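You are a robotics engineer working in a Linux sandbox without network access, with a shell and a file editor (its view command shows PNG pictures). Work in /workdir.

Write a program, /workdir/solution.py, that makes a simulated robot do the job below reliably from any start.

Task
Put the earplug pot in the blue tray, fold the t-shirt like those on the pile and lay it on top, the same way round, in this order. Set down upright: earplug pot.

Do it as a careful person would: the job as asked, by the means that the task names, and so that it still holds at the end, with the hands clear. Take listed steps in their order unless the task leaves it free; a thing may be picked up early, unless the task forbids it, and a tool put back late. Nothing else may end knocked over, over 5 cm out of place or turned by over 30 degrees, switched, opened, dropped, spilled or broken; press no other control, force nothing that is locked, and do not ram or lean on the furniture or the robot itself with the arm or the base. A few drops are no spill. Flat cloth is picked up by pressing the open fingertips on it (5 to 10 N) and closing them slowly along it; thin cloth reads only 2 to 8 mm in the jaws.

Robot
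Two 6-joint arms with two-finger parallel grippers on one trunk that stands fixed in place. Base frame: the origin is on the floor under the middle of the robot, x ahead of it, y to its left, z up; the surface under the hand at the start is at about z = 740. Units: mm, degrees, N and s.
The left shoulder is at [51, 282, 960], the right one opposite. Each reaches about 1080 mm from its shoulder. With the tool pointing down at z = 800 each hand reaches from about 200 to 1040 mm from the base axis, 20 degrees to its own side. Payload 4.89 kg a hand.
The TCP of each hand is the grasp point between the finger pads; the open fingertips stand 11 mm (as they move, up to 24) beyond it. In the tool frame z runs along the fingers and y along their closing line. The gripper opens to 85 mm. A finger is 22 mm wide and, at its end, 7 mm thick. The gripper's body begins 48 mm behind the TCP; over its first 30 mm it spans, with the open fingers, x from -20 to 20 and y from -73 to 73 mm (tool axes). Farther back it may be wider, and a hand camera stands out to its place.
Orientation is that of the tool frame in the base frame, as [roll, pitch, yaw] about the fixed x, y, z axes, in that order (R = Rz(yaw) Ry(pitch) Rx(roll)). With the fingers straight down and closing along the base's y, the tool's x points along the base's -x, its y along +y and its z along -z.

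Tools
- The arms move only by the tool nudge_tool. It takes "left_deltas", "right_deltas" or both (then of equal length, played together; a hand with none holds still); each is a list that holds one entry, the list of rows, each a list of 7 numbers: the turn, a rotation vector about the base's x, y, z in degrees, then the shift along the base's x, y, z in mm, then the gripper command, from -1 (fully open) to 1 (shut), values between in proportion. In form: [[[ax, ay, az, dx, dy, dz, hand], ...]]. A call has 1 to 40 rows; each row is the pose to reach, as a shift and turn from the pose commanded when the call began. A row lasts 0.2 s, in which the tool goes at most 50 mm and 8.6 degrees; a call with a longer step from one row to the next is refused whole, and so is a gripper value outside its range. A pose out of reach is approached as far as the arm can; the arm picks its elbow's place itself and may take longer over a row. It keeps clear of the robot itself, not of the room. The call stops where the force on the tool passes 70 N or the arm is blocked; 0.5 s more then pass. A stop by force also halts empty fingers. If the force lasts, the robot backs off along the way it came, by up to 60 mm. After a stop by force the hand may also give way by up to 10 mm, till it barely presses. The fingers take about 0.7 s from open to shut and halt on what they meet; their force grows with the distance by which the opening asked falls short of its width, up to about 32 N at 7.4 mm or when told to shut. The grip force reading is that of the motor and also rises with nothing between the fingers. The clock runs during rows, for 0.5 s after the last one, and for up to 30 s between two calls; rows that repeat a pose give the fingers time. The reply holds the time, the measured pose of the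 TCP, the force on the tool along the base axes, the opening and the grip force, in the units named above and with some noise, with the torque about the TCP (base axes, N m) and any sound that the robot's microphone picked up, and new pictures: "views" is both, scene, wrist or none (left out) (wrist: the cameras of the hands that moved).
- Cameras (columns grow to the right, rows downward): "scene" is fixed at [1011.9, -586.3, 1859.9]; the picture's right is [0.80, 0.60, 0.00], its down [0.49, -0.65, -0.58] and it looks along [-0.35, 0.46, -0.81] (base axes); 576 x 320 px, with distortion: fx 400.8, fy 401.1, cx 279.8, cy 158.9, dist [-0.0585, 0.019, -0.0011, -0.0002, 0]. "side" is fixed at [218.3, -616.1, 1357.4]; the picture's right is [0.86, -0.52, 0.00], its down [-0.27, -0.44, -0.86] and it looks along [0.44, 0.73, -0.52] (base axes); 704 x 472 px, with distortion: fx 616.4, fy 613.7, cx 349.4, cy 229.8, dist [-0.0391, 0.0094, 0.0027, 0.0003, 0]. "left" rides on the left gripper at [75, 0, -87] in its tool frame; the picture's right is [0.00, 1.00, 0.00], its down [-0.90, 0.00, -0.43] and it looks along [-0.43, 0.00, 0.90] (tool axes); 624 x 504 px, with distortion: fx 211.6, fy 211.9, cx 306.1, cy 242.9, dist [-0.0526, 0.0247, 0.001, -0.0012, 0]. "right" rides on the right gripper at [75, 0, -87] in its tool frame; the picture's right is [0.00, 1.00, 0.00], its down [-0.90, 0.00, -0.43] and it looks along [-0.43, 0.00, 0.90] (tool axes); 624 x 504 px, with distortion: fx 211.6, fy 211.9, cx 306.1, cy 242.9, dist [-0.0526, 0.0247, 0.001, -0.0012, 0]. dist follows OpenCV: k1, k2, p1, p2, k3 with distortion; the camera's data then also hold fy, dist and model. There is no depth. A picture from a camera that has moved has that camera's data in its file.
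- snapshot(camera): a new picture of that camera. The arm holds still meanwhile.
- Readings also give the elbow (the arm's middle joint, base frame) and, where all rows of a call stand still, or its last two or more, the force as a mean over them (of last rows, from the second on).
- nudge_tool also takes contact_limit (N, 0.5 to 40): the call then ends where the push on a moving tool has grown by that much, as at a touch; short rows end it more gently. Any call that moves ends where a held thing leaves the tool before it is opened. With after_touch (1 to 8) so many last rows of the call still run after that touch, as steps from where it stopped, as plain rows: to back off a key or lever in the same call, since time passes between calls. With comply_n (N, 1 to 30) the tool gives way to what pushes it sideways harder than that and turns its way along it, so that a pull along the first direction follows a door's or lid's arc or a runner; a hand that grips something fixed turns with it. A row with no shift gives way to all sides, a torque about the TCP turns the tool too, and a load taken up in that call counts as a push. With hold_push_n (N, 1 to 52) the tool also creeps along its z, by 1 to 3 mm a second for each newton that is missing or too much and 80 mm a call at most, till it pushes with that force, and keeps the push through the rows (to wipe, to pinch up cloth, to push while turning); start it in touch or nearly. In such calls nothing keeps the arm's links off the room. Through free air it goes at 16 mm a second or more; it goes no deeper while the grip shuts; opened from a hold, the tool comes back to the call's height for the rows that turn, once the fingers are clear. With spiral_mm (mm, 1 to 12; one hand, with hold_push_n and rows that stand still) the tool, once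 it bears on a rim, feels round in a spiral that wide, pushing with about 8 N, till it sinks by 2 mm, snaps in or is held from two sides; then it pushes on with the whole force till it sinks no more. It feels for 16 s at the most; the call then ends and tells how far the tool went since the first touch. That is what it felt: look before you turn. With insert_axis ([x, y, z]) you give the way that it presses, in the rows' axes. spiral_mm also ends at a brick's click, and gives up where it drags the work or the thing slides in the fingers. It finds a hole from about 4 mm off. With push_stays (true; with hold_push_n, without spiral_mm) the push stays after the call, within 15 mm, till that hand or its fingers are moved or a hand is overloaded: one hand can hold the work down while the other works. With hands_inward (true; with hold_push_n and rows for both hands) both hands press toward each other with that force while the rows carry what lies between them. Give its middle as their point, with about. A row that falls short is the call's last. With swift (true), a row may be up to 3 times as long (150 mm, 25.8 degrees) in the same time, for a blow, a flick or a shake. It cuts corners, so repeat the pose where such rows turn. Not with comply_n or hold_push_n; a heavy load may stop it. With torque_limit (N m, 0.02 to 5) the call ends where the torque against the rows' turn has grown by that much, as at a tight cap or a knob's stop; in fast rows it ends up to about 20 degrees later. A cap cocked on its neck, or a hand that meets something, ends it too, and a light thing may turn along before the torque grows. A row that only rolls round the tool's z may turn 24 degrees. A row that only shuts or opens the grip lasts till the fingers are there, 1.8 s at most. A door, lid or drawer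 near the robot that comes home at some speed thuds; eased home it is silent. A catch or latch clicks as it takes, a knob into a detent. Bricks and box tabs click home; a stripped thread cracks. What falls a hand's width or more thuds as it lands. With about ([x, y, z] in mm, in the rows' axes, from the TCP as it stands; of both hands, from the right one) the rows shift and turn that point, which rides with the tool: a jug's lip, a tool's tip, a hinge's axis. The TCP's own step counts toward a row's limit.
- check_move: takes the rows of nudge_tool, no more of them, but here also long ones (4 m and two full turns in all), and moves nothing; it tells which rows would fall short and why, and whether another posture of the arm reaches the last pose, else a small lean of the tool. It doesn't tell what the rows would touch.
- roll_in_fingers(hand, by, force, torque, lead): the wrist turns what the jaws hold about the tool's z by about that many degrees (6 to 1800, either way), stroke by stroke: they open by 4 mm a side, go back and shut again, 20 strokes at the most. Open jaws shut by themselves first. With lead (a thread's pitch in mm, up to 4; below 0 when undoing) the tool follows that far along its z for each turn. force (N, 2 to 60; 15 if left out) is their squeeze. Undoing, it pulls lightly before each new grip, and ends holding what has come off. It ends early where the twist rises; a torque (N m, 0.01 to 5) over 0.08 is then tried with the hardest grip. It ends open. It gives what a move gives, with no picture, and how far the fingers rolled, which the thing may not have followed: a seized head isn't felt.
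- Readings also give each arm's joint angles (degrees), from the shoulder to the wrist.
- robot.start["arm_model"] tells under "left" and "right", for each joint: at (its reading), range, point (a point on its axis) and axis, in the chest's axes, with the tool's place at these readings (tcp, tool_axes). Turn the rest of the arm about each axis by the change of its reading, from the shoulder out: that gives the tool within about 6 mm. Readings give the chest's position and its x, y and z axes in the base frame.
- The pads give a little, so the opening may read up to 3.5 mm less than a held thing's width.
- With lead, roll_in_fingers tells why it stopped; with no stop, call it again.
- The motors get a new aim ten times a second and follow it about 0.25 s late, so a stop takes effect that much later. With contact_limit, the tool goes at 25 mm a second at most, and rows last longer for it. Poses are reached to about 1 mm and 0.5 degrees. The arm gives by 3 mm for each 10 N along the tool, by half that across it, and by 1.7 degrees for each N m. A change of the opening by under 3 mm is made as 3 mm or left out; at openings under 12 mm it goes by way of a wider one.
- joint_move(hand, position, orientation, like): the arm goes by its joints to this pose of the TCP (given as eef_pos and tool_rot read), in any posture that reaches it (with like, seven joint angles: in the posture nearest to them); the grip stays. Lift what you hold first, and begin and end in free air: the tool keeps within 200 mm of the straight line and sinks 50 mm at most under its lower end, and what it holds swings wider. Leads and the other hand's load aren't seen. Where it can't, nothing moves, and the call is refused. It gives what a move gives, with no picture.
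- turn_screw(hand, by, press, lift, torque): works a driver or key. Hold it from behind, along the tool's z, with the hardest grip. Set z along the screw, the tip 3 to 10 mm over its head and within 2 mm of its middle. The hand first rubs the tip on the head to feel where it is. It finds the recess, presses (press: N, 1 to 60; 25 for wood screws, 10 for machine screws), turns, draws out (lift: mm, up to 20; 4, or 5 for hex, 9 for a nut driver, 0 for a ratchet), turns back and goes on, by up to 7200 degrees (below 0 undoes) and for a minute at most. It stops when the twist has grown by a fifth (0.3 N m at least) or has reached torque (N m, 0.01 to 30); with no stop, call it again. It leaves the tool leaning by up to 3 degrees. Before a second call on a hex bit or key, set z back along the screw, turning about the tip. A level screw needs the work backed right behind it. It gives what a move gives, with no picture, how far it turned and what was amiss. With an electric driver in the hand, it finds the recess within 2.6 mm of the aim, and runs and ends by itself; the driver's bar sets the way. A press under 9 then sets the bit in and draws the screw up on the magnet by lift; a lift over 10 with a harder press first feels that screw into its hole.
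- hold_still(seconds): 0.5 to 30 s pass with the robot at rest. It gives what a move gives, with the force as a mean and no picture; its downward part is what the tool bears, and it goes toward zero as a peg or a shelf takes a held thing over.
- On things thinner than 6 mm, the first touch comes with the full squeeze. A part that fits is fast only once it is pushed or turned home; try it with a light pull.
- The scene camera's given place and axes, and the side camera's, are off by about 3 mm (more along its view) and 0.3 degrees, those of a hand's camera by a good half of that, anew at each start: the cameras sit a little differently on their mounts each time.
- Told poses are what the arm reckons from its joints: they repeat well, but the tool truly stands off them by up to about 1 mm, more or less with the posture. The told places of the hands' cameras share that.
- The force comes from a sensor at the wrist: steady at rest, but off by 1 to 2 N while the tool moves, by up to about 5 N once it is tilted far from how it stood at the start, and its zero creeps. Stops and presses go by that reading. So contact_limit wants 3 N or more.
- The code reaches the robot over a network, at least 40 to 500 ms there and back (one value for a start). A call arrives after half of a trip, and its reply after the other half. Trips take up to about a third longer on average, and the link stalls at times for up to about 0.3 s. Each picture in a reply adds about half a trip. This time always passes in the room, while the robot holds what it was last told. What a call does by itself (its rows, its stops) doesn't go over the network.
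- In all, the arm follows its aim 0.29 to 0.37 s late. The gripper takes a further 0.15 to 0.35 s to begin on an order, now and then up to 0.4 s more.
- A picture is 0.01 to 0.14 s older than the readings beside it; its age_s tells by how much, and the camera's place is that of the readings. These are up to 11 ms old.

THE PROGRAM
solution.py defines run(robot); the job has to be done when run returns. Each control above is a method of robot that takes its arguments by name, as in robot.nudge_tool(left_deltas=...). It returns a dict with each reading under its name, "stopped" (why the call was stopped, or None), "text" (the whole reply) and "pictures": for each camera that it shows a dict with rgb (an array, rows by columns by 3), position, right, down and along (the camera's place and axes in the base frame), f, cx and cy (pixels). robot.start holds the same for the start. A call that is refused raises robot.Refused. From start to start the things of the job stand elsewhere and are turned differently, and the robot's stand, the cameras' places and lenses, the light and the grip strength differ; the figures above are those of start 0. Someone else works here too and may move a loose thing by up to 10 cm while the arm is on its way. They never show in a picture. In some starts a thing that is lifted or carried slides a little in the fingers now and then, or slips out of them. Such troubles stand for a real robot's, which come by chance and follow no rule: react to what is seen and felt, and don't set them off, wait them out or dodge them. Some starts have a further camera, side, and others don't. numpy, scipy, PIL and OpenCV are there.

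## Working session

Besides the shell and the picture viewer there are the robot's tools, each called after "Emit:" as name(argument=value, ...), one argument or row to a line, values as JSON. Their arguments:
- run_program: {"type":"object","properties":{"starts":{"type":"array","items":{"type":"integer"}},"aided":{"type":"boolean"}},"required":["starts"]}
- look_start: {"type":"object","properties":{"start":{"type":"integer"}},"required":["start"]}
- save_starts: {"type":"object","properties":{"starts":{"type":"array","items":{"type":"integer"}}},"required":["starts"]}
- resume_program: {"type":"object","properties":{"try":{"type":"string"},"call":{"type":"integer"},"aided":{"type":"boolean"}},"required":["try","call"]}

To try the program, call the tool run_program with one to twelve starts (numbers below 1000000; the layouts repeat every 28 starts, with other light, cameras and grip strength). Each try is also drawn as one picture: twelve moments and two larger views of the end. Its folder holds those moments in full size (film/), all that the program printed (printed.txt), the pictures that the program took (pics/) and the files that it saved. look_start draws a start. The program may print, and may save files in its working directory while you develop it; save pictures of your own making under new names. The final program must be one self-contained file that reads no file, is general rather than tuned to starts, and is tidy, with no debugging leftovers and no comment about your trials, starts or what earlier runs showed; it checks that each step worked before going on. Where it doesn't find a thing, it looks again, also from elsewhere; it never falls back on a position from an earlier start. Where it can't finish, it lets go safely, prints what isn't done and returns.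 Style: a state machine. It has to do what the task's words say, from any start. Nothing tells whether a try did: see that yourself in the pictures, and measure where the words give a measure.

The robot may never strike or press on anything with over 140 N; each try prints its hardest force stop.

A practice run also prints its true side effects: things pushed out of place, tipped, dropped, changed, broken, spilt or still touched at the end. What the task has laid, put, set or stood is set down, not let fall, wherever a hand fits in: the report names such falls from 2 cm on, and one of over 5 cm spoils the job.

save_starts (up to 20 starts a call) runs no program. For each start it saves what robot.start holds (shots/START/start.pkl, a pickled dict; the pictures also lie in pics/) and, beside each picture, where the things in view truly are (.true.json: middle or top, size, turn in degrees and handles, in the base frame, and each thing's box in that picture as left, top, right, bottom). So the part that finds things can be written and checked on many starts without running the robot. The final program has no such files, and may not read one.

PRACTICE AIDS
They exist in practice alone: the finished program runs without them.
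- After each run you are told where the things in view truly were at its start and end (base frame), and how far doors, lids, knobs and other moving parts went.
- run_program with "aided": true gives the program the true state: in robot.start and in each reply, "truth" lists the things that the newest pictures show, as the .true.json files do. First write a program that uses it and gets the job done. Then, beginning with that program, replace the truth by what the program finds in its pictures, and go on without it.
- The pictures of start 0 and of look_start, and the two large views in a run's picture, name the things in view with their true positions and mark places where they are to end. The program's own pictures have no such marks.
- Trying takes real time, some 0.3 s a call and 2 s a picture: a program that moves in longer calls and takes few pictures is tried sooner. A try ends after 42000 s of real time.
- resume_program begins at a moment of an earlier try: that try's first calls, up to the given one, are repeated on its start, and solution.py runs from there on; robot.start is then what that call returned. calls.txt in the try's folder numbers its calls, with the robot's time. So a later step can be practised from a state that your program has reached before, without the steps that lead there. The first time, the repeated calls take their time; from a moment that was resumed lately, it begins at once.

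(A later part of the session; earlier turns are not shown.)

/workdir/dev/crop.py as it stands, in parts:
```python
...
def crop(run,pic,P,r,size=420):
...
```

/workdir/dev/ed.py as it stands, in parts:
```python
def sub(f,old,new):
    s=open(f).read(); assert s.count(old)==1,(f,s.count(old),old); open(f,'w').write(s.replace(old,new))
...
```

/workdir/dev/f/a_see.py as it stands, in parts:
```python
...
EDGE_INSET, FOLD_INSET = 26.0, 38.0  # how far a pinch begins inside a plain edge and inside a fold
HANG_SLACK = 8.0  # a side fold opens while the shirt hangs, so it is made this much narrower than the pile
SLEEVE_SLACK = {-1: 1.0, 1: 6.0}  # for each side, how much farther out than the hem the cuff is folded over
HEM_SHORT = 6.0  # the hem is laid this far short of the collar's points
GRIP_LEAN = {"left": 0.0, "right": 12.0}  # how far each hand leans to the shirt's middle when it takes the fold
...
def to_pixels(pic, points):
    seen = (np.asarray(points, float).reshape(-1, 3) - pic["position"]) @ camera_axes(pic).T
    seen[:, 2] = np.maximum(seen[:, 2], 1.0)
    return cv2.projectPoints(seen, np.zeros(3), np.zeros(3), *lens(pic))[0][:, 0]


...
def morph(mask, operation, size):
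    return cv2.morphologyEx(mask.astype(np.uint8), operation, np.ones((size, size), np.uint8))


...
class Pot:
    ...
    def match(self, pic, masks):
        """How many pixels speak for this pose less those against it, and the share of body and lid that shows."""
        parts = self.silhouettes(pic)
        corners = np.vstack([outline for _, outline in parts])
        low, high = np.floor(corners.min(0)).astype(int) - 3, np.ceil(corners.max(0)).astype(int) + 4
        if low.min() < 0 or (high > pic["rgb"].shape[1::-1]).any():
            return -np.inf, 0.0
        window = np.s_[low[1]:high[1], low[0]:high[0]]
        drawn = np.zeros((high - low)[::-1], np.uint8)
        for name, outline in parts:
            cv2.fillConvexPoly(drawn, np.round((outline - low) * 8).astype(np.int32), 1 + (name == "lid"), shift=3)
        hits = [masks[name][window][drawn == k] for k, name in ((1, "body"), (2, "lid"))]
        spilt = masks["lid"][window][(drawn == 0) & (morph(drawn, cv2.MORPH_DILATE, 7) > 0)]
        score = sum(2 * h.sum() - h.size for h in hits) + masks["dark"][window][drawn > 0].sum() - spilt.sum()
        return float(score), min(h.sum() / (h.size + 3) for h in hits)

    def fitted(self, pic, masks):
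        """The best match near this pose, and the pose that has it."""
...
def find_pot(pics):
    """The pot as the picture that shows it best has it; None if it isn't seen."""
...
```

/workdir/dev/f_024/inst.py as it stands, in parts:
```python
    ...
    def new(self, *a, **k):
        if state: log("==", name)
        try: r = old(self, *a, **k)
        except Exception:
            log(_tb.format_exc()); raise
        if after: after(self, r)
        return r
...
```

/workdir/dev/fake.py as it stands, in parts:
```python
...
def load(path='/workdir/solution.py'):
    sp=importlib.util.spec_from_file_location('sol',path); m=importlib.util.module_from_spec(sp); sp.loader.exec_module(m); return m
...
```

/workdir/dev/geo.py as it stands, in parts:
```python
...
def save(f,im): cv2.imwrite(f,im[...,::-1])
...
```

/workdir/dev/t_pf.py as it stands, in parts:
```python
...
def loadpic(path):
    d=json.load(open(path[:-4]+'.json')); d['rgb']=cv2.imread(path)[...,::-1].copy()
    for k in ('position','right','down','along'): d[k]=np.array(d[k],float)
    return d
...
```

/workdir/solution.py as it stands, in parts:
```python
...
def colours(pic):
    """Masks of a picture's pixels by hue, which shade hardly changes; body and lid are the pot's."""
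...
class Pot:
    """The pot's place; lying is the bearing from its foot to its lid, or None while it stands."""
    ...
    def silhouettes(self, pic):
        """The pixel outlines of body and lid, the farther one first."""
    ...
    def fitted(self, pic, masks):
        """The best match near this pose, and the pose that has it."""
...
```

```bash
cd /workdir/dev; sed -n 290,564p f/c_job.py; cat f/mk.py; cat mkr.sh; cat ed.py
```

```text
        frame, length, width = box_of(self.outline, self.pack.yaw)
        ragged = [raggedness(self.outline, frame.moved((0, 0), 90 * k), min(length, width)) for k in range(4)]
        quarters = np.argmax(np.add(ragged, (1.5, 0, 0, 0))) if length < 300 else 0
        self.pack, *self.pack_size = box_of(self.outline, frame.yaw + 90 * quarters)

    # Folding

    def within_reach_of_both(self):
        """Where to pull the shirt to, by its right side, so that the hands reach its left side and its hem."""
        shirt = self.shirt
        flank = shirt.shape[shirt.shape[:, 1] < -shirt.half_width + 8][::6] + [0, 22]

        def placed(pull, turn):
            return shirt.frame.moved((20, -shirt.half_width - pull), turn).moved((-20, shirt.half_width))

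        def cost(choice):
            (pull, turn), frame = choice, placed(*choice)
            corner = stretch("right", Way(frame.world((20, shirt.half_width - 9)), TABLE_Z, attitude()))
            hem = stretch("left", Way(frame.world((9, 82)), TABLE_Z, attitude()))
            room = min(self.room(frame.world(flank)), frame.world((0, shirt.half_width))[0] - self.bench_from + 20)
            return pull + 6 * turn + 8 * max(0, corner - 770) + 3 * max(0, 195 - hem) + 10 * max(0, 30 - room)

        choices = [(pull, turn) for pull in range(0, 181, 10) for turn in range(0, 15, 2) if 5.9 * turn < pull + 0.1]
        return placed(*min(choices, key=cost))

    def side_grips(self):
        """Where the hands take what still lies open of this side, in the shirt's frame, with the way out of it."""
        shirt, side, grips = self.shirt, self.side, {}
        uv = shirt.frame.local(self.outline)
        upper, lower = shirt.cuff(side)
        edges = {"left": (upper + 0.35 * (lower - upper), bearing(upper - lower) + 90 * side, uv[:, 0] > 280),
                 "right": (np.array([20, side * shirt.half_width]), 90 * side, uv[:, 0] < 130)}
        for hand, (edge, outward, zone) in edges.items():
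            if abs(gap(edge, uv)) > 14:
                edge, outward = uv[zone][(side * uv[zone, 1]).argmax()], 90 * side
            if side * edge[1] > self.pile_size[1] / 2 + 30:
                grips[hand] = edge - heading(outward) * EDGE_INSET, outward
        return grips

    def view_shirt(self):
        """Measures the open shirt and plans its folds."""
        self.see_cloth(self.eye, 520, TABLE_Z + 2.5)
        self.shirt = FlatShirt(self.outline)
        if self.shirt.asymmetry > 12:
            raise Unfinished("the t-shirt doesn't lie open and flat")
        self.bench_from = bench_edge(self.arms.picture("left"), self.shirt.frame)
        self.side, self.pull_to = -1, self.within_reach_of_both()
        return self.fold_side

    def fold_side(self):
        """Folds one side over the back, by cuff and hem corner; the first also pulls the shirt within reach."""
        frame, target, side, grips = self.shirt.frame, self.pull_to, self.side, self.side_grips()
        yaws = {hand: closing_yaw(outward, 0) for hand, (_, outward) in grips.items()}
        if not self.pinch({hand: (frame.world(uv), frame.yaw + outward, frame.yaw + yaws[hand], (0, 0))
                           for hand, (uv, outward) in grips.items()}, 34, TABLE_Z + 2):
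            return self.view_shirt if target else self.check_side
        if target and distance(target.origin, frame.origin) > 3:
            paths = {}
            for hand, (uv, _) in grips.items():
                xy = target.world(uv + [0, side * (8 if hand == "right" else 2)])
                paths[hand] = [self.arms.now(hand).but(z=TABLE_Z + 9),
                               reaching(hand, xy, TABLE_Z + 9, target.yaw + yaws[hand])]
            if not self.carry(paths, speed=100):
                return self.view_shirt
            frame = self.shirt.frame = target
            self.trail = {hand: path[-1:] for hand, path in paths.items()}
        self.pull_to, paths = None, {hand: [] for hand in grips}
        for hand, (uv, _) in grips.items():
            line = self.pile_size[1] / 2 - HANG_SLACK + (SLEEVE_SLACK[side] if hand == "left" else 0)
            flap = max(side * uv[1] - line, 20)
            land = 13 if hand == "right" else 15 if side < 0 else 23
            for outside, done in swing(14):
                xy = frame.world((uv[0], side * (line + flap * outside + 6 * done)))
                z = TABLE_Z + 5 + land * done + (0.95 * flap - 4) * (1 - abs(outside) ** 1.5)
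                lean = frame.axes[1] * side * 30 * done
                paths[hand].append(reaching(hand, xy, z, frame.yaw + yaws[hand] * outside, lean))
        if self.carry(paths, final=True):
            self.release(grips, 26)
        return self.check_side

    def check_side(self):
        """Looks where the shirt lies now and whether the side is folded in."""
        shirt = self.shirt
        self.see_cloth(shirt.frame.world((190, 0)), 520, TABLE_Z + 4)
        shirt.follow(self.outline, shirt.shape[:, 1] > -60 if self.side < 0 else np.abs(shirt.shape[:, 1]) < 85)
        if self.side_grips():
            return self.fold_side
        if self.side > 0:
            return self.fold_half
        self.side = 1
        return self.fold_side

    def fold_half(self):
        """Lays the hem on the shoulders, first pulling the strip nearer if they are out of reach."""
        strip, length, width = box_of(self.outline, self.shirt.frame.yaw)
        u, v = strip.local(self.outline).T
        grips = {hand: np.array([np.median(u[(u < 0) & (np.abs(v - across) < 12)]) + EDGE_INSET, across])
                 for hand, across in zip(HANDS, (width / 2 - EDGE_INSET, EDGE_INSET - width / 2))}
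        yaws, tilt = {"left": strip.yaw - 90, "right": strip.yaw + 90}, strip.axes[0] * 5
        land = u.max() - HEM_SHORT - EDGE_INSET
        self.pack = strip.moved((u.max() - length / 4, 0))
        if not self.pinch({hand: (strip.world(uv), strip.yaw + 180, yaws[hand], tilt) for hand, uv in grips.items()},
                          36, TABLE_Z + 4):
            return self.check_half

        def landing(pull):
            return Way(strip.world((land - pull, grips["right"][1])), TABLE_Z + 30, attitude(90, (0, 18)))

        pull = next((pull for pull in range(0, 250, 5) if stretch("right", landing(pull)) < FARTHEST - 10), 250)
        if pull:
            paths = {hand: [self.arms.now(hand).but(z=TABLE_Z + 12),
                            reaching(hand, strip.world(uv - [pull + 6, 0]), TABLE_Z + 16, yaws[hand], tilt)]
                     for hand, uv in grips.items()}
            if not self.carry(paths, speed=110):
                return self.check_half
            strip, self.pack = strip.moved((-pull, 0)), self.pack.moved((-pull, 0))
        paths = {hand: [] for hand in HANDS}
        for hand, uv in grips.items():
            flap, aside = (land - uv[0]) / 2, strip.axes[1] * (14 if hand == "right" else 0)
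            for outside, done in swing(20):
                xy = strip.world(uv + [flap * (1 - outside), 0])
                z = TABLE_Z + 12 + 16 * done + 0.88 * flap * (1 - abs(outside) ** 1.4)
                paths[hand].append(reaching(hand, xy, z, yaws[hand], tilt * (1 - 3 * done) + aside * done))
        if self.carry(paths, final=True):
            self.release(grips, 28)
        return self.check_half

    def check_half(self):
        """Looks whether the shirt is now square and of the pile's size."""
        self.see_pack()
        if self.pack_size[0] > 0.8 * self.shirt.length:
            return self.fold_half
        misfit = np.abs(np.subtract(self.pack_size, self.pile_size) - (8, -2 * HANG_SLACK)).max()
        self.done[FOLD] = misfit < NEAT and fill(self.outline) > 0.8
        return self.turn_round

    # Laying the shirt on the pile

    @staticmethod
    def lay_grips(frame, u, spread):
        """The hands' places, in a folded shirt's frame, on a line across it."""
        places = sorted((np.array([u, v]) for v in (spread, -spread)), key=lambda uv: -frame.world(uv)[1])
        return dict(zip(HANDS, places))

    def turn_round(self):
        """Turns the shirt under the open fingertips, so that it will tip over onto the pile the right way round."""
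        arms, pack, yaw = self.arms, self.pack, self.pile.yaw + 180

        def far(frame):
            xy = frame.world(self.lay_grips(frame, -125, LAY_SPREAD)["right"])
            return stretch("right", Way(xy, TABLE_Z, attitude(90, (-7, 12))))

        def cost(xy):
            room = min(self.room(xy), xy[0] - self.bench_from + 30)
            return distance(xy, pack.origin) + 10 * max(0, 185 - room) + 8 * max(0, far(Frame(xy, yaw)) - 775)

        if abs(wrap(yaw - pack.yaw)) < 25 and far(pack) < FARTHEST + 48:
            return self.lift_pack
        place = min(level_grid(Frame(pack.origin - [100, 0], 0), 150, 100, 10)[0], key=cost)
        turn = 1.04 * ((yaw - pack.yaw + 90) % 360 - 90)
        first = -130 * np.clip(turn / 150, 0, 1)
        start = Way(pack.origin, TABLE_Z + 9, attitude(first), OPEN)
        midway = arms.now("left").towards(start, 0.5).but(z=TABLE_Z + 190)
        if arms.move({"left": [midway, start.but(z=TABLE_Z + 70), start]}):
            now = arms.now("left")
            path = [now.but(xy=now.tip[:2] + (place - pack.origin) * min(1, 2 * t), turn=attitude(first + turn * t))
                    for t in np.linspace(0, 1, 27)]
            arms.move({"left": [now] * 4 + path}, spin=42, hold_push_n=7)
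            self.pack = Frame(place, pack.yaw + turn)
        self.see_pack()
        return self.turn_round

    def lift_pack(self):
        """Looks whether the pile is still in its place, then takes the shirt by its fold and lifts it till it hangs.

        The hands take it square to the line from the fold's middle to the collar, so that it hangs straight.
        """
        self.measure_pile()
        u, v = self.pack.local(self.outline).T
        fold = np.mean([np.median(u[(u < 0) & (np.abs(v - at) < 10)]) for at in (LAY_SPREAD, -LAY_SPREAD)])
        skew = bearing((self.pack_size[0], collar_offset(self.outline, self.pack)))
        pack = self.pack.moved((fold, 0), np.clip(skew, -4, 4))
        grips, paths = {}, {}
        for hand, uv in self.lay_grips(pack, FOLD_INSET, LAY_SPREAD).items():
            yaw, inward = closing_yaw(pack.yaw, -90 if hand == "left" else 90), -np.sign(uv[1]) * pack.axes[1]
            lean = 7 * pack.axes[0] + GRIP_LEAN[hand] * inward
            grips[hand] = pack.world(uv), pack.yaw + 180, yaw, lean
            paths[hand] = [reaching(hand, pack.world(uv + [ahead, 0]), TABLE_Z + rise, yaw, lean + tuck * inward)
                           for ahead, rise, tuck in ((0, 35, 0), (50, 120, TUCK), (110, self.hang + 20, TUCK))]
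        if self.pinch(grips, FOLD_INSET + 12, TABLE_Z + 9) and self.carry(paths, speed=150):
            return self.lay_pack
        self.see_pack()
        return self.turn_round

    @property
    def hang(self):
        """How far the lifted shirt hangs below the fingertips."""
        return self.pack_size[0] - FOLD_INSET + 8

    def over_pile(self, hand, u, height, lean=0.0, laden=True):
        """One of the two hands side by side over the pile, closing along it; lean is towards the collar."""
        pile = self.pile
        uv = self.lay_grips(pile, u, LAY_SPREAD + LAY_STRETCH)[hand]
        aside = -np.sign(uv[1]) * (GRIP_LEAN[hand] + TUCK) if laden else 0.0
        yaw = closing_yaw(pile.yaw, -90 if hand == "left" else 90)
        return reaching(hand, pile.world(uv), self.pile_top + height, yaw, (lean, aside) @ pile.axes)

    def lay_pack(self):
        """Brings the hanging shirt past the pile's collar edge and draws it back over the pile, face up."""
        high, low = self.hang + 28, self.hang - 15
        first, last = self.pile_size[0] / 2 + 20, LAY_END - self.pack_size[0] / 2
        while first > 0 and not all(in_reach(hand, self.over_pile(hand, first, high)) for hand in HANDS):
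            first -= 4
        to_pile, down = {}, {}
        for hand in HANDS:
            up, there = self.arms.now(hand).but(z=self.pile_top + high), self.over_pile(hand, first, high)
            eased = (1 - np.cos(np.linspace(0, np.pi, 17))) / 2
            to_pile[hand] = [within_reach(hand, up.towards(there, share)) for share in eased] + [there]
            down[hand] = [self.over_pile(hand, first + (last - first) * t, 24 + (low - 24) * (1 - t ** 1.35), 25 * t)
                          for t in np.linspace(0, 1, 15)]
        if self.carry(to_pile) and self.carry(down, final=True, speed=120):
            self.release(HANDS, 40, -self.pile.axes[0] * 25)
            return self.pat_pack
        self.see_pack()
        return self.turn_round

    def pat_pack(self):
        """Pats the fold flat, which the grips leave standing up; each pat ends where the fingertips feel the pile."""
        arms, clear = self.arms, self.pile_top + 62
        for inset, width in PATS:
            u = inset - self.pack_size[0] / 2
            down = {hand: self.over_pile(hand, u, 4, laden=False).but(width=width) for hand in HANDS}
            if arms.move({hand: [arms.now(hand).over(clear), way.over(clear)] for hand, way in down.items()}):
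                arms.move({hand: [way] for hand, way in down.items()}, speed=25, contact_limit=4)
                arms.move({hand: [way.over(clear)] for hand, way in down.items()}, speed=100)
        return self.check_pile

    def check_pile(self):
        """Looks whether the shirt lies on the pile face up, the same way round and within its edges."""
        pile, top = self.pile, self.pile_top
        self.look(self.eye, 480)
        pic = self.arms.picture("right")
        facing, printed = collar_first(pic, pile, top + 18), print_frame(pic, pile, top + 18)
        if facing is None or abs(wrap(facing.yaw - pile.yaw)) > 45:
            raise Unfinished("the t-shirt doesn't lie on the pile face up and the same way round")
        beyond = np.abs(pile.local(nearest_outline(pic, top + 12, pile.origin))).max(0) - np.add(self.pile_size, 8) / 2
        self.done[LAY] = beyond.max() < NEAT and distance(printed.origin, pile.origin) < NEAT + 10
        return self.seek_pot

    def let_go(self):
        """Sets down what the hands still hold, and lifts them clear."""
        arms = self.arms
        laden = [hand for hand in HANDS if arms.grip(hand) > 3 and 0.9 < arms.width(hand) < 40]
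        if laden:
            arms.move({hand: [arms.now(hand).but(z=TABLE_Z + 8)] for hand in laden}, speed=25, contact_limit=4)
        opened = {hand: arms.now(hand).but(width=max(arms.width(hand), 50)) for hand in HANDS}
        arms.move({hand: [way, way, way.over(TABLE_Z + 200)] for hand, way in opened.items()})


def run(robot):
    job = Job(robot)
    state, visits = job.survey, Counter()
    try:
        while state:
            name = state.__name__
            visits[name] += 1
            if visits[name] > (16 if name.endswith("pot") else 6):
                raise Unfinished(f"the step {name} keeps failing")
            state = state()
    except Exception as why:
        print("Stopped:", why)
        with suppress(robot.Refused):
            job.let_go()
    undone = [step for step, done in job.done.items() if not done]
    print("Not done: " + "; ".join(undone) + "." if undone else "Done.")
# mk.py final | mk.py dev "{start: {CONST: value}}"
import sys,pickle,os
d=os.path.dirname(os.path.abspath(__file__))
s=''.join(open(f'{d}/{f}').read() for f in ('a_see.py','b_move.py','c_job.py'))
long=[i+1 for i,l in enumerate(s.split('\n')) if len(l)>120]
if long: print('long lines',long)
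if sys.argv[1]=='dev':
    rows={}
    for k,v in (eval(sys.argv[2]) if len(sys.argv)>2 else {}).items():
        st=pickle.load(open(f'/workdir/shots/{k}/start.pkl','rb'))
        rows[(round(float(st['left_eef_pos'][0]),1),round(float(st['right_eef_pos'][1]),1),round(float(st['pictures']['scene']['f']),1))]=v
    s+=open(f'{d}/inst.py').read()+f'_TABLE = {rows!r}\n'
    if os.path.exists(f'{d}/extra.py'): s+=open(f'{d}/extra.py').read()
open('/workdir/solution.py','w').write(s)
#!/bin/bash
# mkr.sh "python assignments": dev build with the lay experiments
cp /workdir/dev/f/extra_lay.py /workdir/dev/f/extra.py; echo "$1" >> /workdir/dev/f/extra.py
python /workdir/dev/f/mk.py dev "${2:-{\}}"; rm /workdir/dev/f/extra.py; python -c "import ast;ast.parse(open('/workdir/solution.py').read())"; tail -3 /workdir/solution.py
def sub(f,old,new):
    s=open(f).read(); assert s.count(old)==1,(f,s.count(old),old); open(f,'w').write(s.replace(old,new))
def between(f,a,b,new):
    s=open(f).read(); i=s.index(a); j=s.index(b,i) if b else len(s); open(f,'w').write(s[:i]+new+s[j:])
```

```bash
cd /workdir/dev; cp -r f f_029; python - <<'E'
from ed import *
sub('f/a_see.py','''HANG_SLACK = 8.0  # a side fold opens while the shirt hangs, so it is made this much narrower than the pile
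SLEEVE_SLACK = {-1: 1.0, 1: 6.0}  # for each side, how much farther out than the hem the cuff is folded over
''','''# For each side, how far outside the pile's edge the right hand folds the hem over and the left one the cuff
FOLD_LINES = {-1: {"right": -4.0, "left": -3.0}, 1: {"right": 0.0, "left": 8.0}}
''')
sub('f/c_job.py','''            line = self.pile_size[1] / 2 - HANG_SLACK + (SLEEVE_SLACK[side] if hand == "left" else 0)
''','''            line = self.pile_size[1] / 2 + FOLD_LINES[side][hand]
''')
sub('f/c_job.py','- (8, -2 * HANG_SLACK)).max()','- (8, -6)).max()')
E
cat t_all.py; cat nl.py; ls /workdir/runs | tail -40; ls /workdir/runs/029_start43/pics | head -40
```

```text
import glob,json,os,fake,numpy as np
from geo import load
m=fake.load(); n=0
for i in sorted(int(d) for d in os.listdir('/workdir/shots')):
    T={}
    for f in glob.glob(f'/workdir/shots/{i}/pics/*.true.json'):
        for t in json.load(open(f))['things']:
            if t['name']!='folded t-shirt' or t['centre'][2]>785: T[t['name']]=t
    P=load(i)['pictures']; c=np.array(T['folded t-shirt']['centre'][:2]); n+=1
    for pics in ([P[c] for c in ('scene','left','right')],list(P.values())):
        bad=[]; pl=m.find_piles(pics)
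        if not pl: print(i,'none'); continue
        sp=pl[0][1]; e=np.linalg.norm(m.centroid(sp)-T['small t-shirt']['centre'][:2])
        if e>25: bad+=['shirt',round(e),round(m.area(sp)/1e3)]
        if np.linalg.norm(pl[0][0]-c)>45: bad+=['pile',[np.round(q[0]-c) for q in pl]]
        q=m.find_pot(pics)
        if q is None or np.linalg.norm(q.xy-T['earplug pot']['centre'][:2])>14 or not q.stands: bad+=['pot',q and (np.round(q.xy-T['earplug pot']['centre'][:2]),q.lying)]
        tr=m.find_tray(pics)
        if tr is None or np.linalg.norm(tr.origin-T['tray']['top'][:2])>12: bad+=['tray',tr and np.round(tr.origin-T['tray']['top'][:2])]
        if bad: print(i,len(pics),*bad)
print(n)
# the lid's brightness and match in the near views of a standing pot at its start place
from nk2 import *
import json
R=[]
for d in sorted(glob.glob('/workdir/runs/0[12]*_start*')):
    run,k=os.path.basename(d).split('_start'); k=int(k)
    if int(run)<16 or run in('019','020','021','026','027') : continue
    T=[t for t in json.load(open(f'/workdir/shots/{k%28}/pics/000_scene.true.json'))['things'] if t['name']=='earplug pot']
    if not T: continue
    for f in sorted(glob.glob(d+'/pics/*_right.png'))[:9]:
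        pos=json.load(open(f.replace('.png','.json')))['position']
        if pos[2]>925: continue
        p=loadpic(f); M=m.colours(p); (s,sh),pot=m.Pot(T[0]['centre'][:2]).fitted(p,M)
        lid=dict(pot.silhouettes(p))['lid']; z=np.zeros(M['lid'].shape,np.uint8); cv2.fillConvexPoly(z,lid.astype(np.int32),1)
        g=p['rgb'][z>0]
        R.append((round(sh,2),round(s),run,k,np.percentile(g[:,1],[10,50,90]).tolist(),np.median(g,0).tolist(),m.find_pot([p]) is not None)); break
R.sort(); print(len(R)); [print(r) for r in R[:22]]
022_start125
022_start29
022_start32
022_start38
023_start56
023_start58
023_start62
023_start65
023_start66
023_start67
023_start84
023_start86
023_start90
023_start93
023_start94
023_start95
024_start14
024_start15
024_start16
024_start17
024_start18
024_start19
024_start20
024_start21
024_start22
024_start23
026_start23
027_start23
029_start122
029_start42
029_start43
029_start44
029_start45
029_start46
029_start47
029_start48
029_start49
029_start50
029_start51
029_start97
000_left.json
000_left.png
000_right.json
000_right.png
000_scene.json
000_scene.png
000_side.json
000_side.png
001_right.json
001_right.png
002_left.json
002_left.png
002_right.json
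002_right.png
002_scene.json
002_scene.png
003_left.json
003_left.png
003_right.json
003_right.png
003_scene.json
003_scene.png
004_right.json
004_right.png
005_left.json
005_left.png
005_right.json
005_right.png
005_scene.json
005_scene.png
006_left.json
006_left.png
006_right.json
006_right.png
006_scene.json
006_scene.png
007_right.json
007_right.png
008_left.json
008_left.png
```

```bash
cd /workdir/dev; cat nk2.py; python - <<'E'
from PIL import Image
a=[Image.open(f'/workdir/runs/029_start43/pics/{n}.png').convert('RGB') for n in ('003_right','004_right')]
o=Image.new('RGB',(1248,504)); o.paste(a[0],(0,0)); o.paste(a[1],(624,0)); o.save('o.png')
E
```

```text
import sys,glob,re,os,importlib.util
from geo import *
import ev,fin
sp=importlib.util.spec_from_file_location('m','/workdir/solution.py'); m=importlib.util.module_from_spec(sp); sp.loader.exec_module(m)
def cases():
    for d in sorted(glob.glob('/workdir/runs/0[012]*_start*')):
        run,k=os.path.basename(d).split('_start'); k=int(k)
        if int(run)<14 or int(run) in (19,20) or k%28>13: continue
        P=ev.pile_of(k); P=m.Frame(P.origin,P.yaw)
        if os.path.exists(d+'/pics/002_right.png'): yield 'pile',run,k,loadpic(d+'/pics/002_right.png'),P,795
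        c=fin.checks(run,k)
        if c and int(run)>=17: yield 'laid',run,k,loadpic(c[0]),P,817
if __name__=='__main__':
    R={'pile':[],'laid':[]}
    for kind,run,k,p,P,z in cases():
        s=[m.neckline(p,P.moved((0,0),a),z) for a in (0,180)]; pf=m.print_frame(p,P,z)
        R[kind].append((round(s[0]-s[1],3),round(s[0],3),round(s[1],3),run,k,None if pf is None else round(P.local(pf.origin)[0])))
    for kind,r in R.items():
        r.sort(); print(kind,len(r),'median',np.median([x[0] for x in r])); [print('  ',x) for x in r[:8]]
        print('  print u',np.percentile([x[5] for x in r if x[5] is not None],[0,10,50,90,100]))
```

View /workdir/dev/o.png

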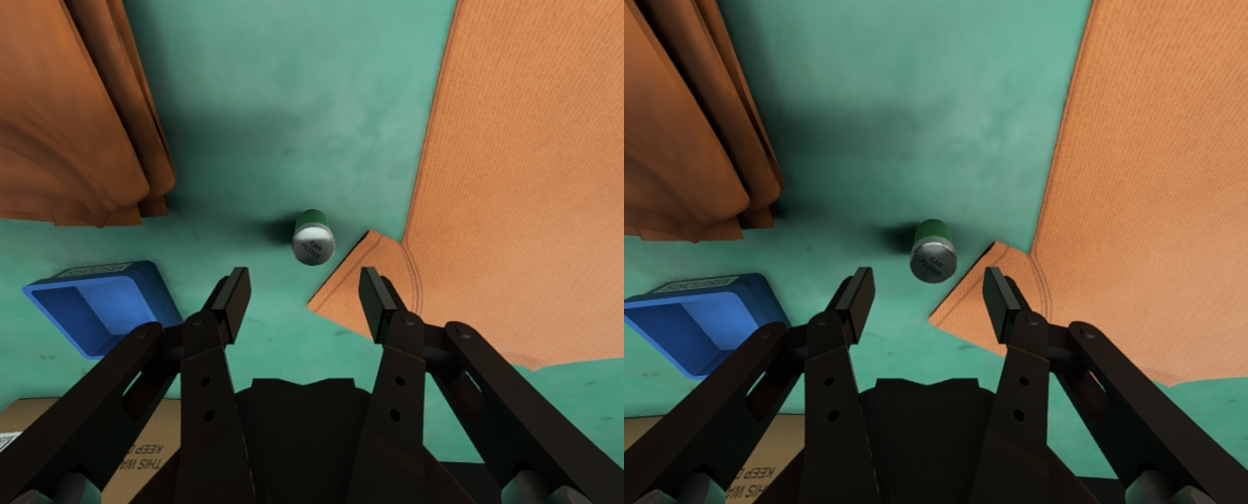

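```bash
cd /workdir/dev; python f/mk.py final; cp /workdir/solution.py old_sol.py; python - <<'E'
from nk2 import *
import json
T=[t for t in json.load(open('/workdir/shots/15/pics/000_scene.true.json'))['things'] if t['name']=='earplug pot'] if os.path.exists('/workdir/shots/15') else None
print(T)
for f in sorted(glob.glob('/workdir/runs/029_start43/pics/*_right.png'))[:30]:
    pos=json.load(open(f.replace('.png','.json')))['position']
    if pos[2]>960: continue
    p=loadpic(f); M=m.colours(p); (s,sh),pot=m.Pot(T[0]['centre'][:2]).fitted(p,M)
    out=[]
    for nm in ('lid','body'):
        lid=dict(pot.silhouettes(p))[nm]; z=np.zeros(M['lid'].shape,np.uint8); cv2.fillConvexPoly(z,lid.astype(np.int32),1)
        out.append({k:round(float(v[z>0].mean()),2) for k,v in M.items() if v[z>0].any()})
    print(os.path.basename(f),round(pos[2]),s,round(sh,2),np.round(pot.xy-T[0]['centre'][:2],1),out[0])
E
```

```text
[{'name': 'earplug pot', 'centre': [750.0, 69.0, 766.0], 'size': [34.0, 34.0, 52.0], 'yaw': 49.0, 'tilt': 0, 'foot_top_z': [740.0, 792.0], 'box': [298, 177, 308, 193]}]
003_right.png 938 538.0 0.53 [-2.5 -2.6] {'bench': 0.17, 'body': 0.0, 'dark': 0.25, 'lid': 0.53}
004_right.png 918 298.0 0.24 [-2.5 -2.6] {'bench': 0.39, 'body': 0.0, 'dark': 0.54, 'lid': 0.24}
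006_right.png 938 526.0 0.53 [-2.5 -2.6] {'bench': 0.17, 'body': 0.0, 'dark': 0.24, 'lid': 0.54}
007_right.png 919 447.0 0.28 [-2.  -1.7] {'bench': 0.33, 'dark': 0.56, 'lid': 0.28}
009_right.png 938 574.0 0.54 [-2.5 -2.6] {'bench': 0.16, 'body': 0.0, 'dark': 0.18, 'lid': 0.58}
010_right.png 918 306.0 0.27 [-2.  -3.5] {'bench': 0.34, 'body': 0.0, 'dark': 0.48, 'lid': 0.27}
012_right.png 938 514.0 0.53 [-2.  -1.7] {'bench': 0.15, 'dark': 0.18, 'lid': 0.57}
013_right.png 919 291.0 0.22 [-2.  -3.5] {'bench': 0.36, 'body': 0.0, 'dark': 0.56, 'lid': 0.22}
015_right.png 938 611.0 0.54 [-2.5 -2.6] {'bench': 0.15, 'body': 0.0, 'dark': 0.27, 'lid': 0.53}
016_right.png 918 264.0 0.27 [-1.5 -2.6] {'bench': 0.34, 'dark': 0.47, 'lid': 0.27}
018_right.png 938 533.0 0.54 [-2.  -3.5] {'bench': 0.17, 'dark': 0.24, 'lid': 0.53}
019_right.png 918 436.0 0.27 [-2.5 -2.6] {'bench': 0.33, 'dark': 0.55, 'lid': 0.27}
021_right.png 939 653.0 0.56 [-1.5 -2.6] {'bench': 0.16, 'dark': 0.25, 'lid': 0.57}
022_right.png 918 351.0 0.23 [-3.  -3.5] {'bench': 0.33, 'body': 0.01, 'dark': 0.58, 'lid': 0.23}
024_right.png 939 603.0 0.54 [-1.5 -2.6] {'bench': 0.15, 'dark': 0.23, 'lid': 0.57}
025_right.png 918 437.0 0.31 [-2.5 -2.6] {'bench': 0.36, 'dark': 0.48, 'lid': 0.31}
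029_right.png 915 -inf 0.0 [0. 0.] {}
032_right.png 948 -inf 0.0 [0. 0.] {}
```

```bash
cd /workdir/dev; python - <<'E'
from ed import *
sub('f/a_see.py','''        hits = [masks[name][window][drawn == k] for k, name in ((1, "body"), (2, "lid"))]
        spilt = masks["lid"][window][(drawn == 0) & (morph(drawn, cv2.MORPH_DILATE, 7) > 0)]
        score = sum(2 * h.sum() - h.size for h in hits) + masks["dark"][window][drawn > 0].sum() - spilt.sum()
        return float(score), min(h.sum() / (h.size + 3) for h in hits)
''','''        hits = [masks[name][window][drawn == k] for k, name in ((1, "body"), (2, "lid"))]
        dark = [masks["dark"][window][drawn == k].sum() for k in (1, 2)]
        spilt = masks["lid"][window][(drawn == 0) & (morph(drawn, cv2.MORPH_DILATE, 7) > 0)]
        score = sum(2 * h.sum() - h.size for h in hits) + sum(dark) - spilt.sum()
        return float(score), min(h.sum() / (h.size + 3 - 0.9 * d) for h, d in zip(hits, (0, dark[1])))
''')
E
python f/mk.py final
cat > pc.py <<'E'
# old against new find_pot on all the pictures of earlier runs
import sys,glob,os,json,importlib.util
from multiprocessing import Pool
from geo import *
def ld(f,n):
    sp=importlib.util.spec_from_file_location(n,f); m=importlib.util.module_from_spec(sp); sp.loader.exec_module(m); return m
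A=ld('/workdir/dev/old_sol.py','a'); B=ld('/workdir/solution.py','b')
def one(f):
    try: p=loadpic(f)
    except Exception as e: return None
    a,b=A.find_pot([p]),B.find_pot([p])
    d=lambda q: None if q is None else (np.round(q.xy).tolist(),q.lying)
    if (a is None)!=(b is None) or (a is not None and (np.linalg.norm(a.xy-b.xy)>2 or a.stands!=b.stands)): return f,d(a),d(b)
    return 0
if __name__=='__main__':
    F=[f for d in sorted(glob.glob('/workdir/runs/0*_start*')) if int(os.path.basename(d)[:3])>=int(sys.argv[1]) for f in sorted(glob.glob(d+'/pics/*.png'))]
    print(len(F))
    with Pool(os.cpu_count()) as P: R=P.map(one,F,16)
    for r in R:
        if r: print(r[0][14:],r[1],r[2])
E
nproc; time timeout 560 python pc.py 22
```

```text
2
2228
022_start112/pics/002_right.png None ([805.0, -76.0], None)
022_start118/pics/002_right.png ([856.0, -108.0], None) ([853.0, -108.0], None)
022_start125/pics/008_scene.png None ([814.0, -351.0], None)
022_start29/pics/047_scene.png None ([543.0, 188.0], None)
023_start62/pics/000_right.png None ([854.0, -107.0], None)
023_start67/pics/008_scene.png None ([790.0, -184.0], None)
023_start84/pics/002_right.png None ([803.0, -75.0], None)
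023_start84/pics/008_scene.png None ([789.0, -245.0], None)
023_start93/pics/003_scene.png ([787.0, -71.0], None) ([788.0, -70.0], None)
024_start17/pics/000_left.png None ([817.0, -25.0], None)
024_start17/pics/003_scene.png None ([823.0, -15.0], None)
024_start19/pics/008_scene.png None ([805.0, -187.0], None)
024_start19/pics/009_scene.png None ([794.0, -187.0], None)
024_start22/pics/008_scene.png None ([800.0, -334.0], None)
024_start23/pics/001_right.png None ([719.0, -15.0], None)
024_start23/pics/008_scene.png None ([687.0, -116.0], None)
029_start42/pics/008_scene.png ([841.0, -215.0], None) ([841.0, -218.0], None)
029_start43/pics/000_right.png None ([752.0, 65.0], None)
029_start43/pics/004_right.png None ([748.0, 66.0], None)
029_start43/pics/007_right.png None ([747.0, 67.0], None)
029_start43/pics/010_right.png None ([748.0, 66.0], None)
029_start43/pics/013_right.png None ([748.0, 66.0], None)
029_start43/pics/016_right.png None ([748.0, 66.0], None)
029_start43/pics/019_right.png None ([747.0, 66.0], None)
029_start43/pics/022_right.png None ([747.0, 66.0], None)
029_start45/pics/057_right.png ([927.0, -158.0], 240) None
029_start50/pics/008_scene.png None ([811.0, -325.0], None)
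029_start51/pics/001_right.png None ([718.0, -15.0], None)
029_start97/pics/009_scene.png None ([823.0, -438.0], None)
real	0m58.444s
user	1m43.567s
sys	0m8.705s
```

```bash
cd /workdir/dev; python - <<'E'
from nk2 import *
from PIL import Image
o=Image.new('RGB',(1248,640))
for i,(f,xy) in enumerate((('022_start29/pics/047_scene.png',(543,188)),('029_start45/pics/057_right.png',(927,-158)))):
    p=loadpic('/workdir/runs/'+f); px=m.to_pixels(p,[*xy,760])[0]
    im=p['rgb'].copy(); cv2.circle(im,tuple(px.astype(int).tolist()),22,(255,0,255),1)
    o.paste(Image.fromarray(im),(624*i,0))
    M=m.colours(p); print(m.Pot(xy).fitted(p,M)[0], m.Pot(xy,240).fitted(p,M)[0])
o.crop((0,0,1248,504)).save('o.png')
E
```

```text
(22.0, np.float64(0.42857142857142855)) (-31.0, np.float64(0.2323943661971831))
(207.0, np.float64(0.0)) (281.0, np.float64(0.5827338129496403))
```

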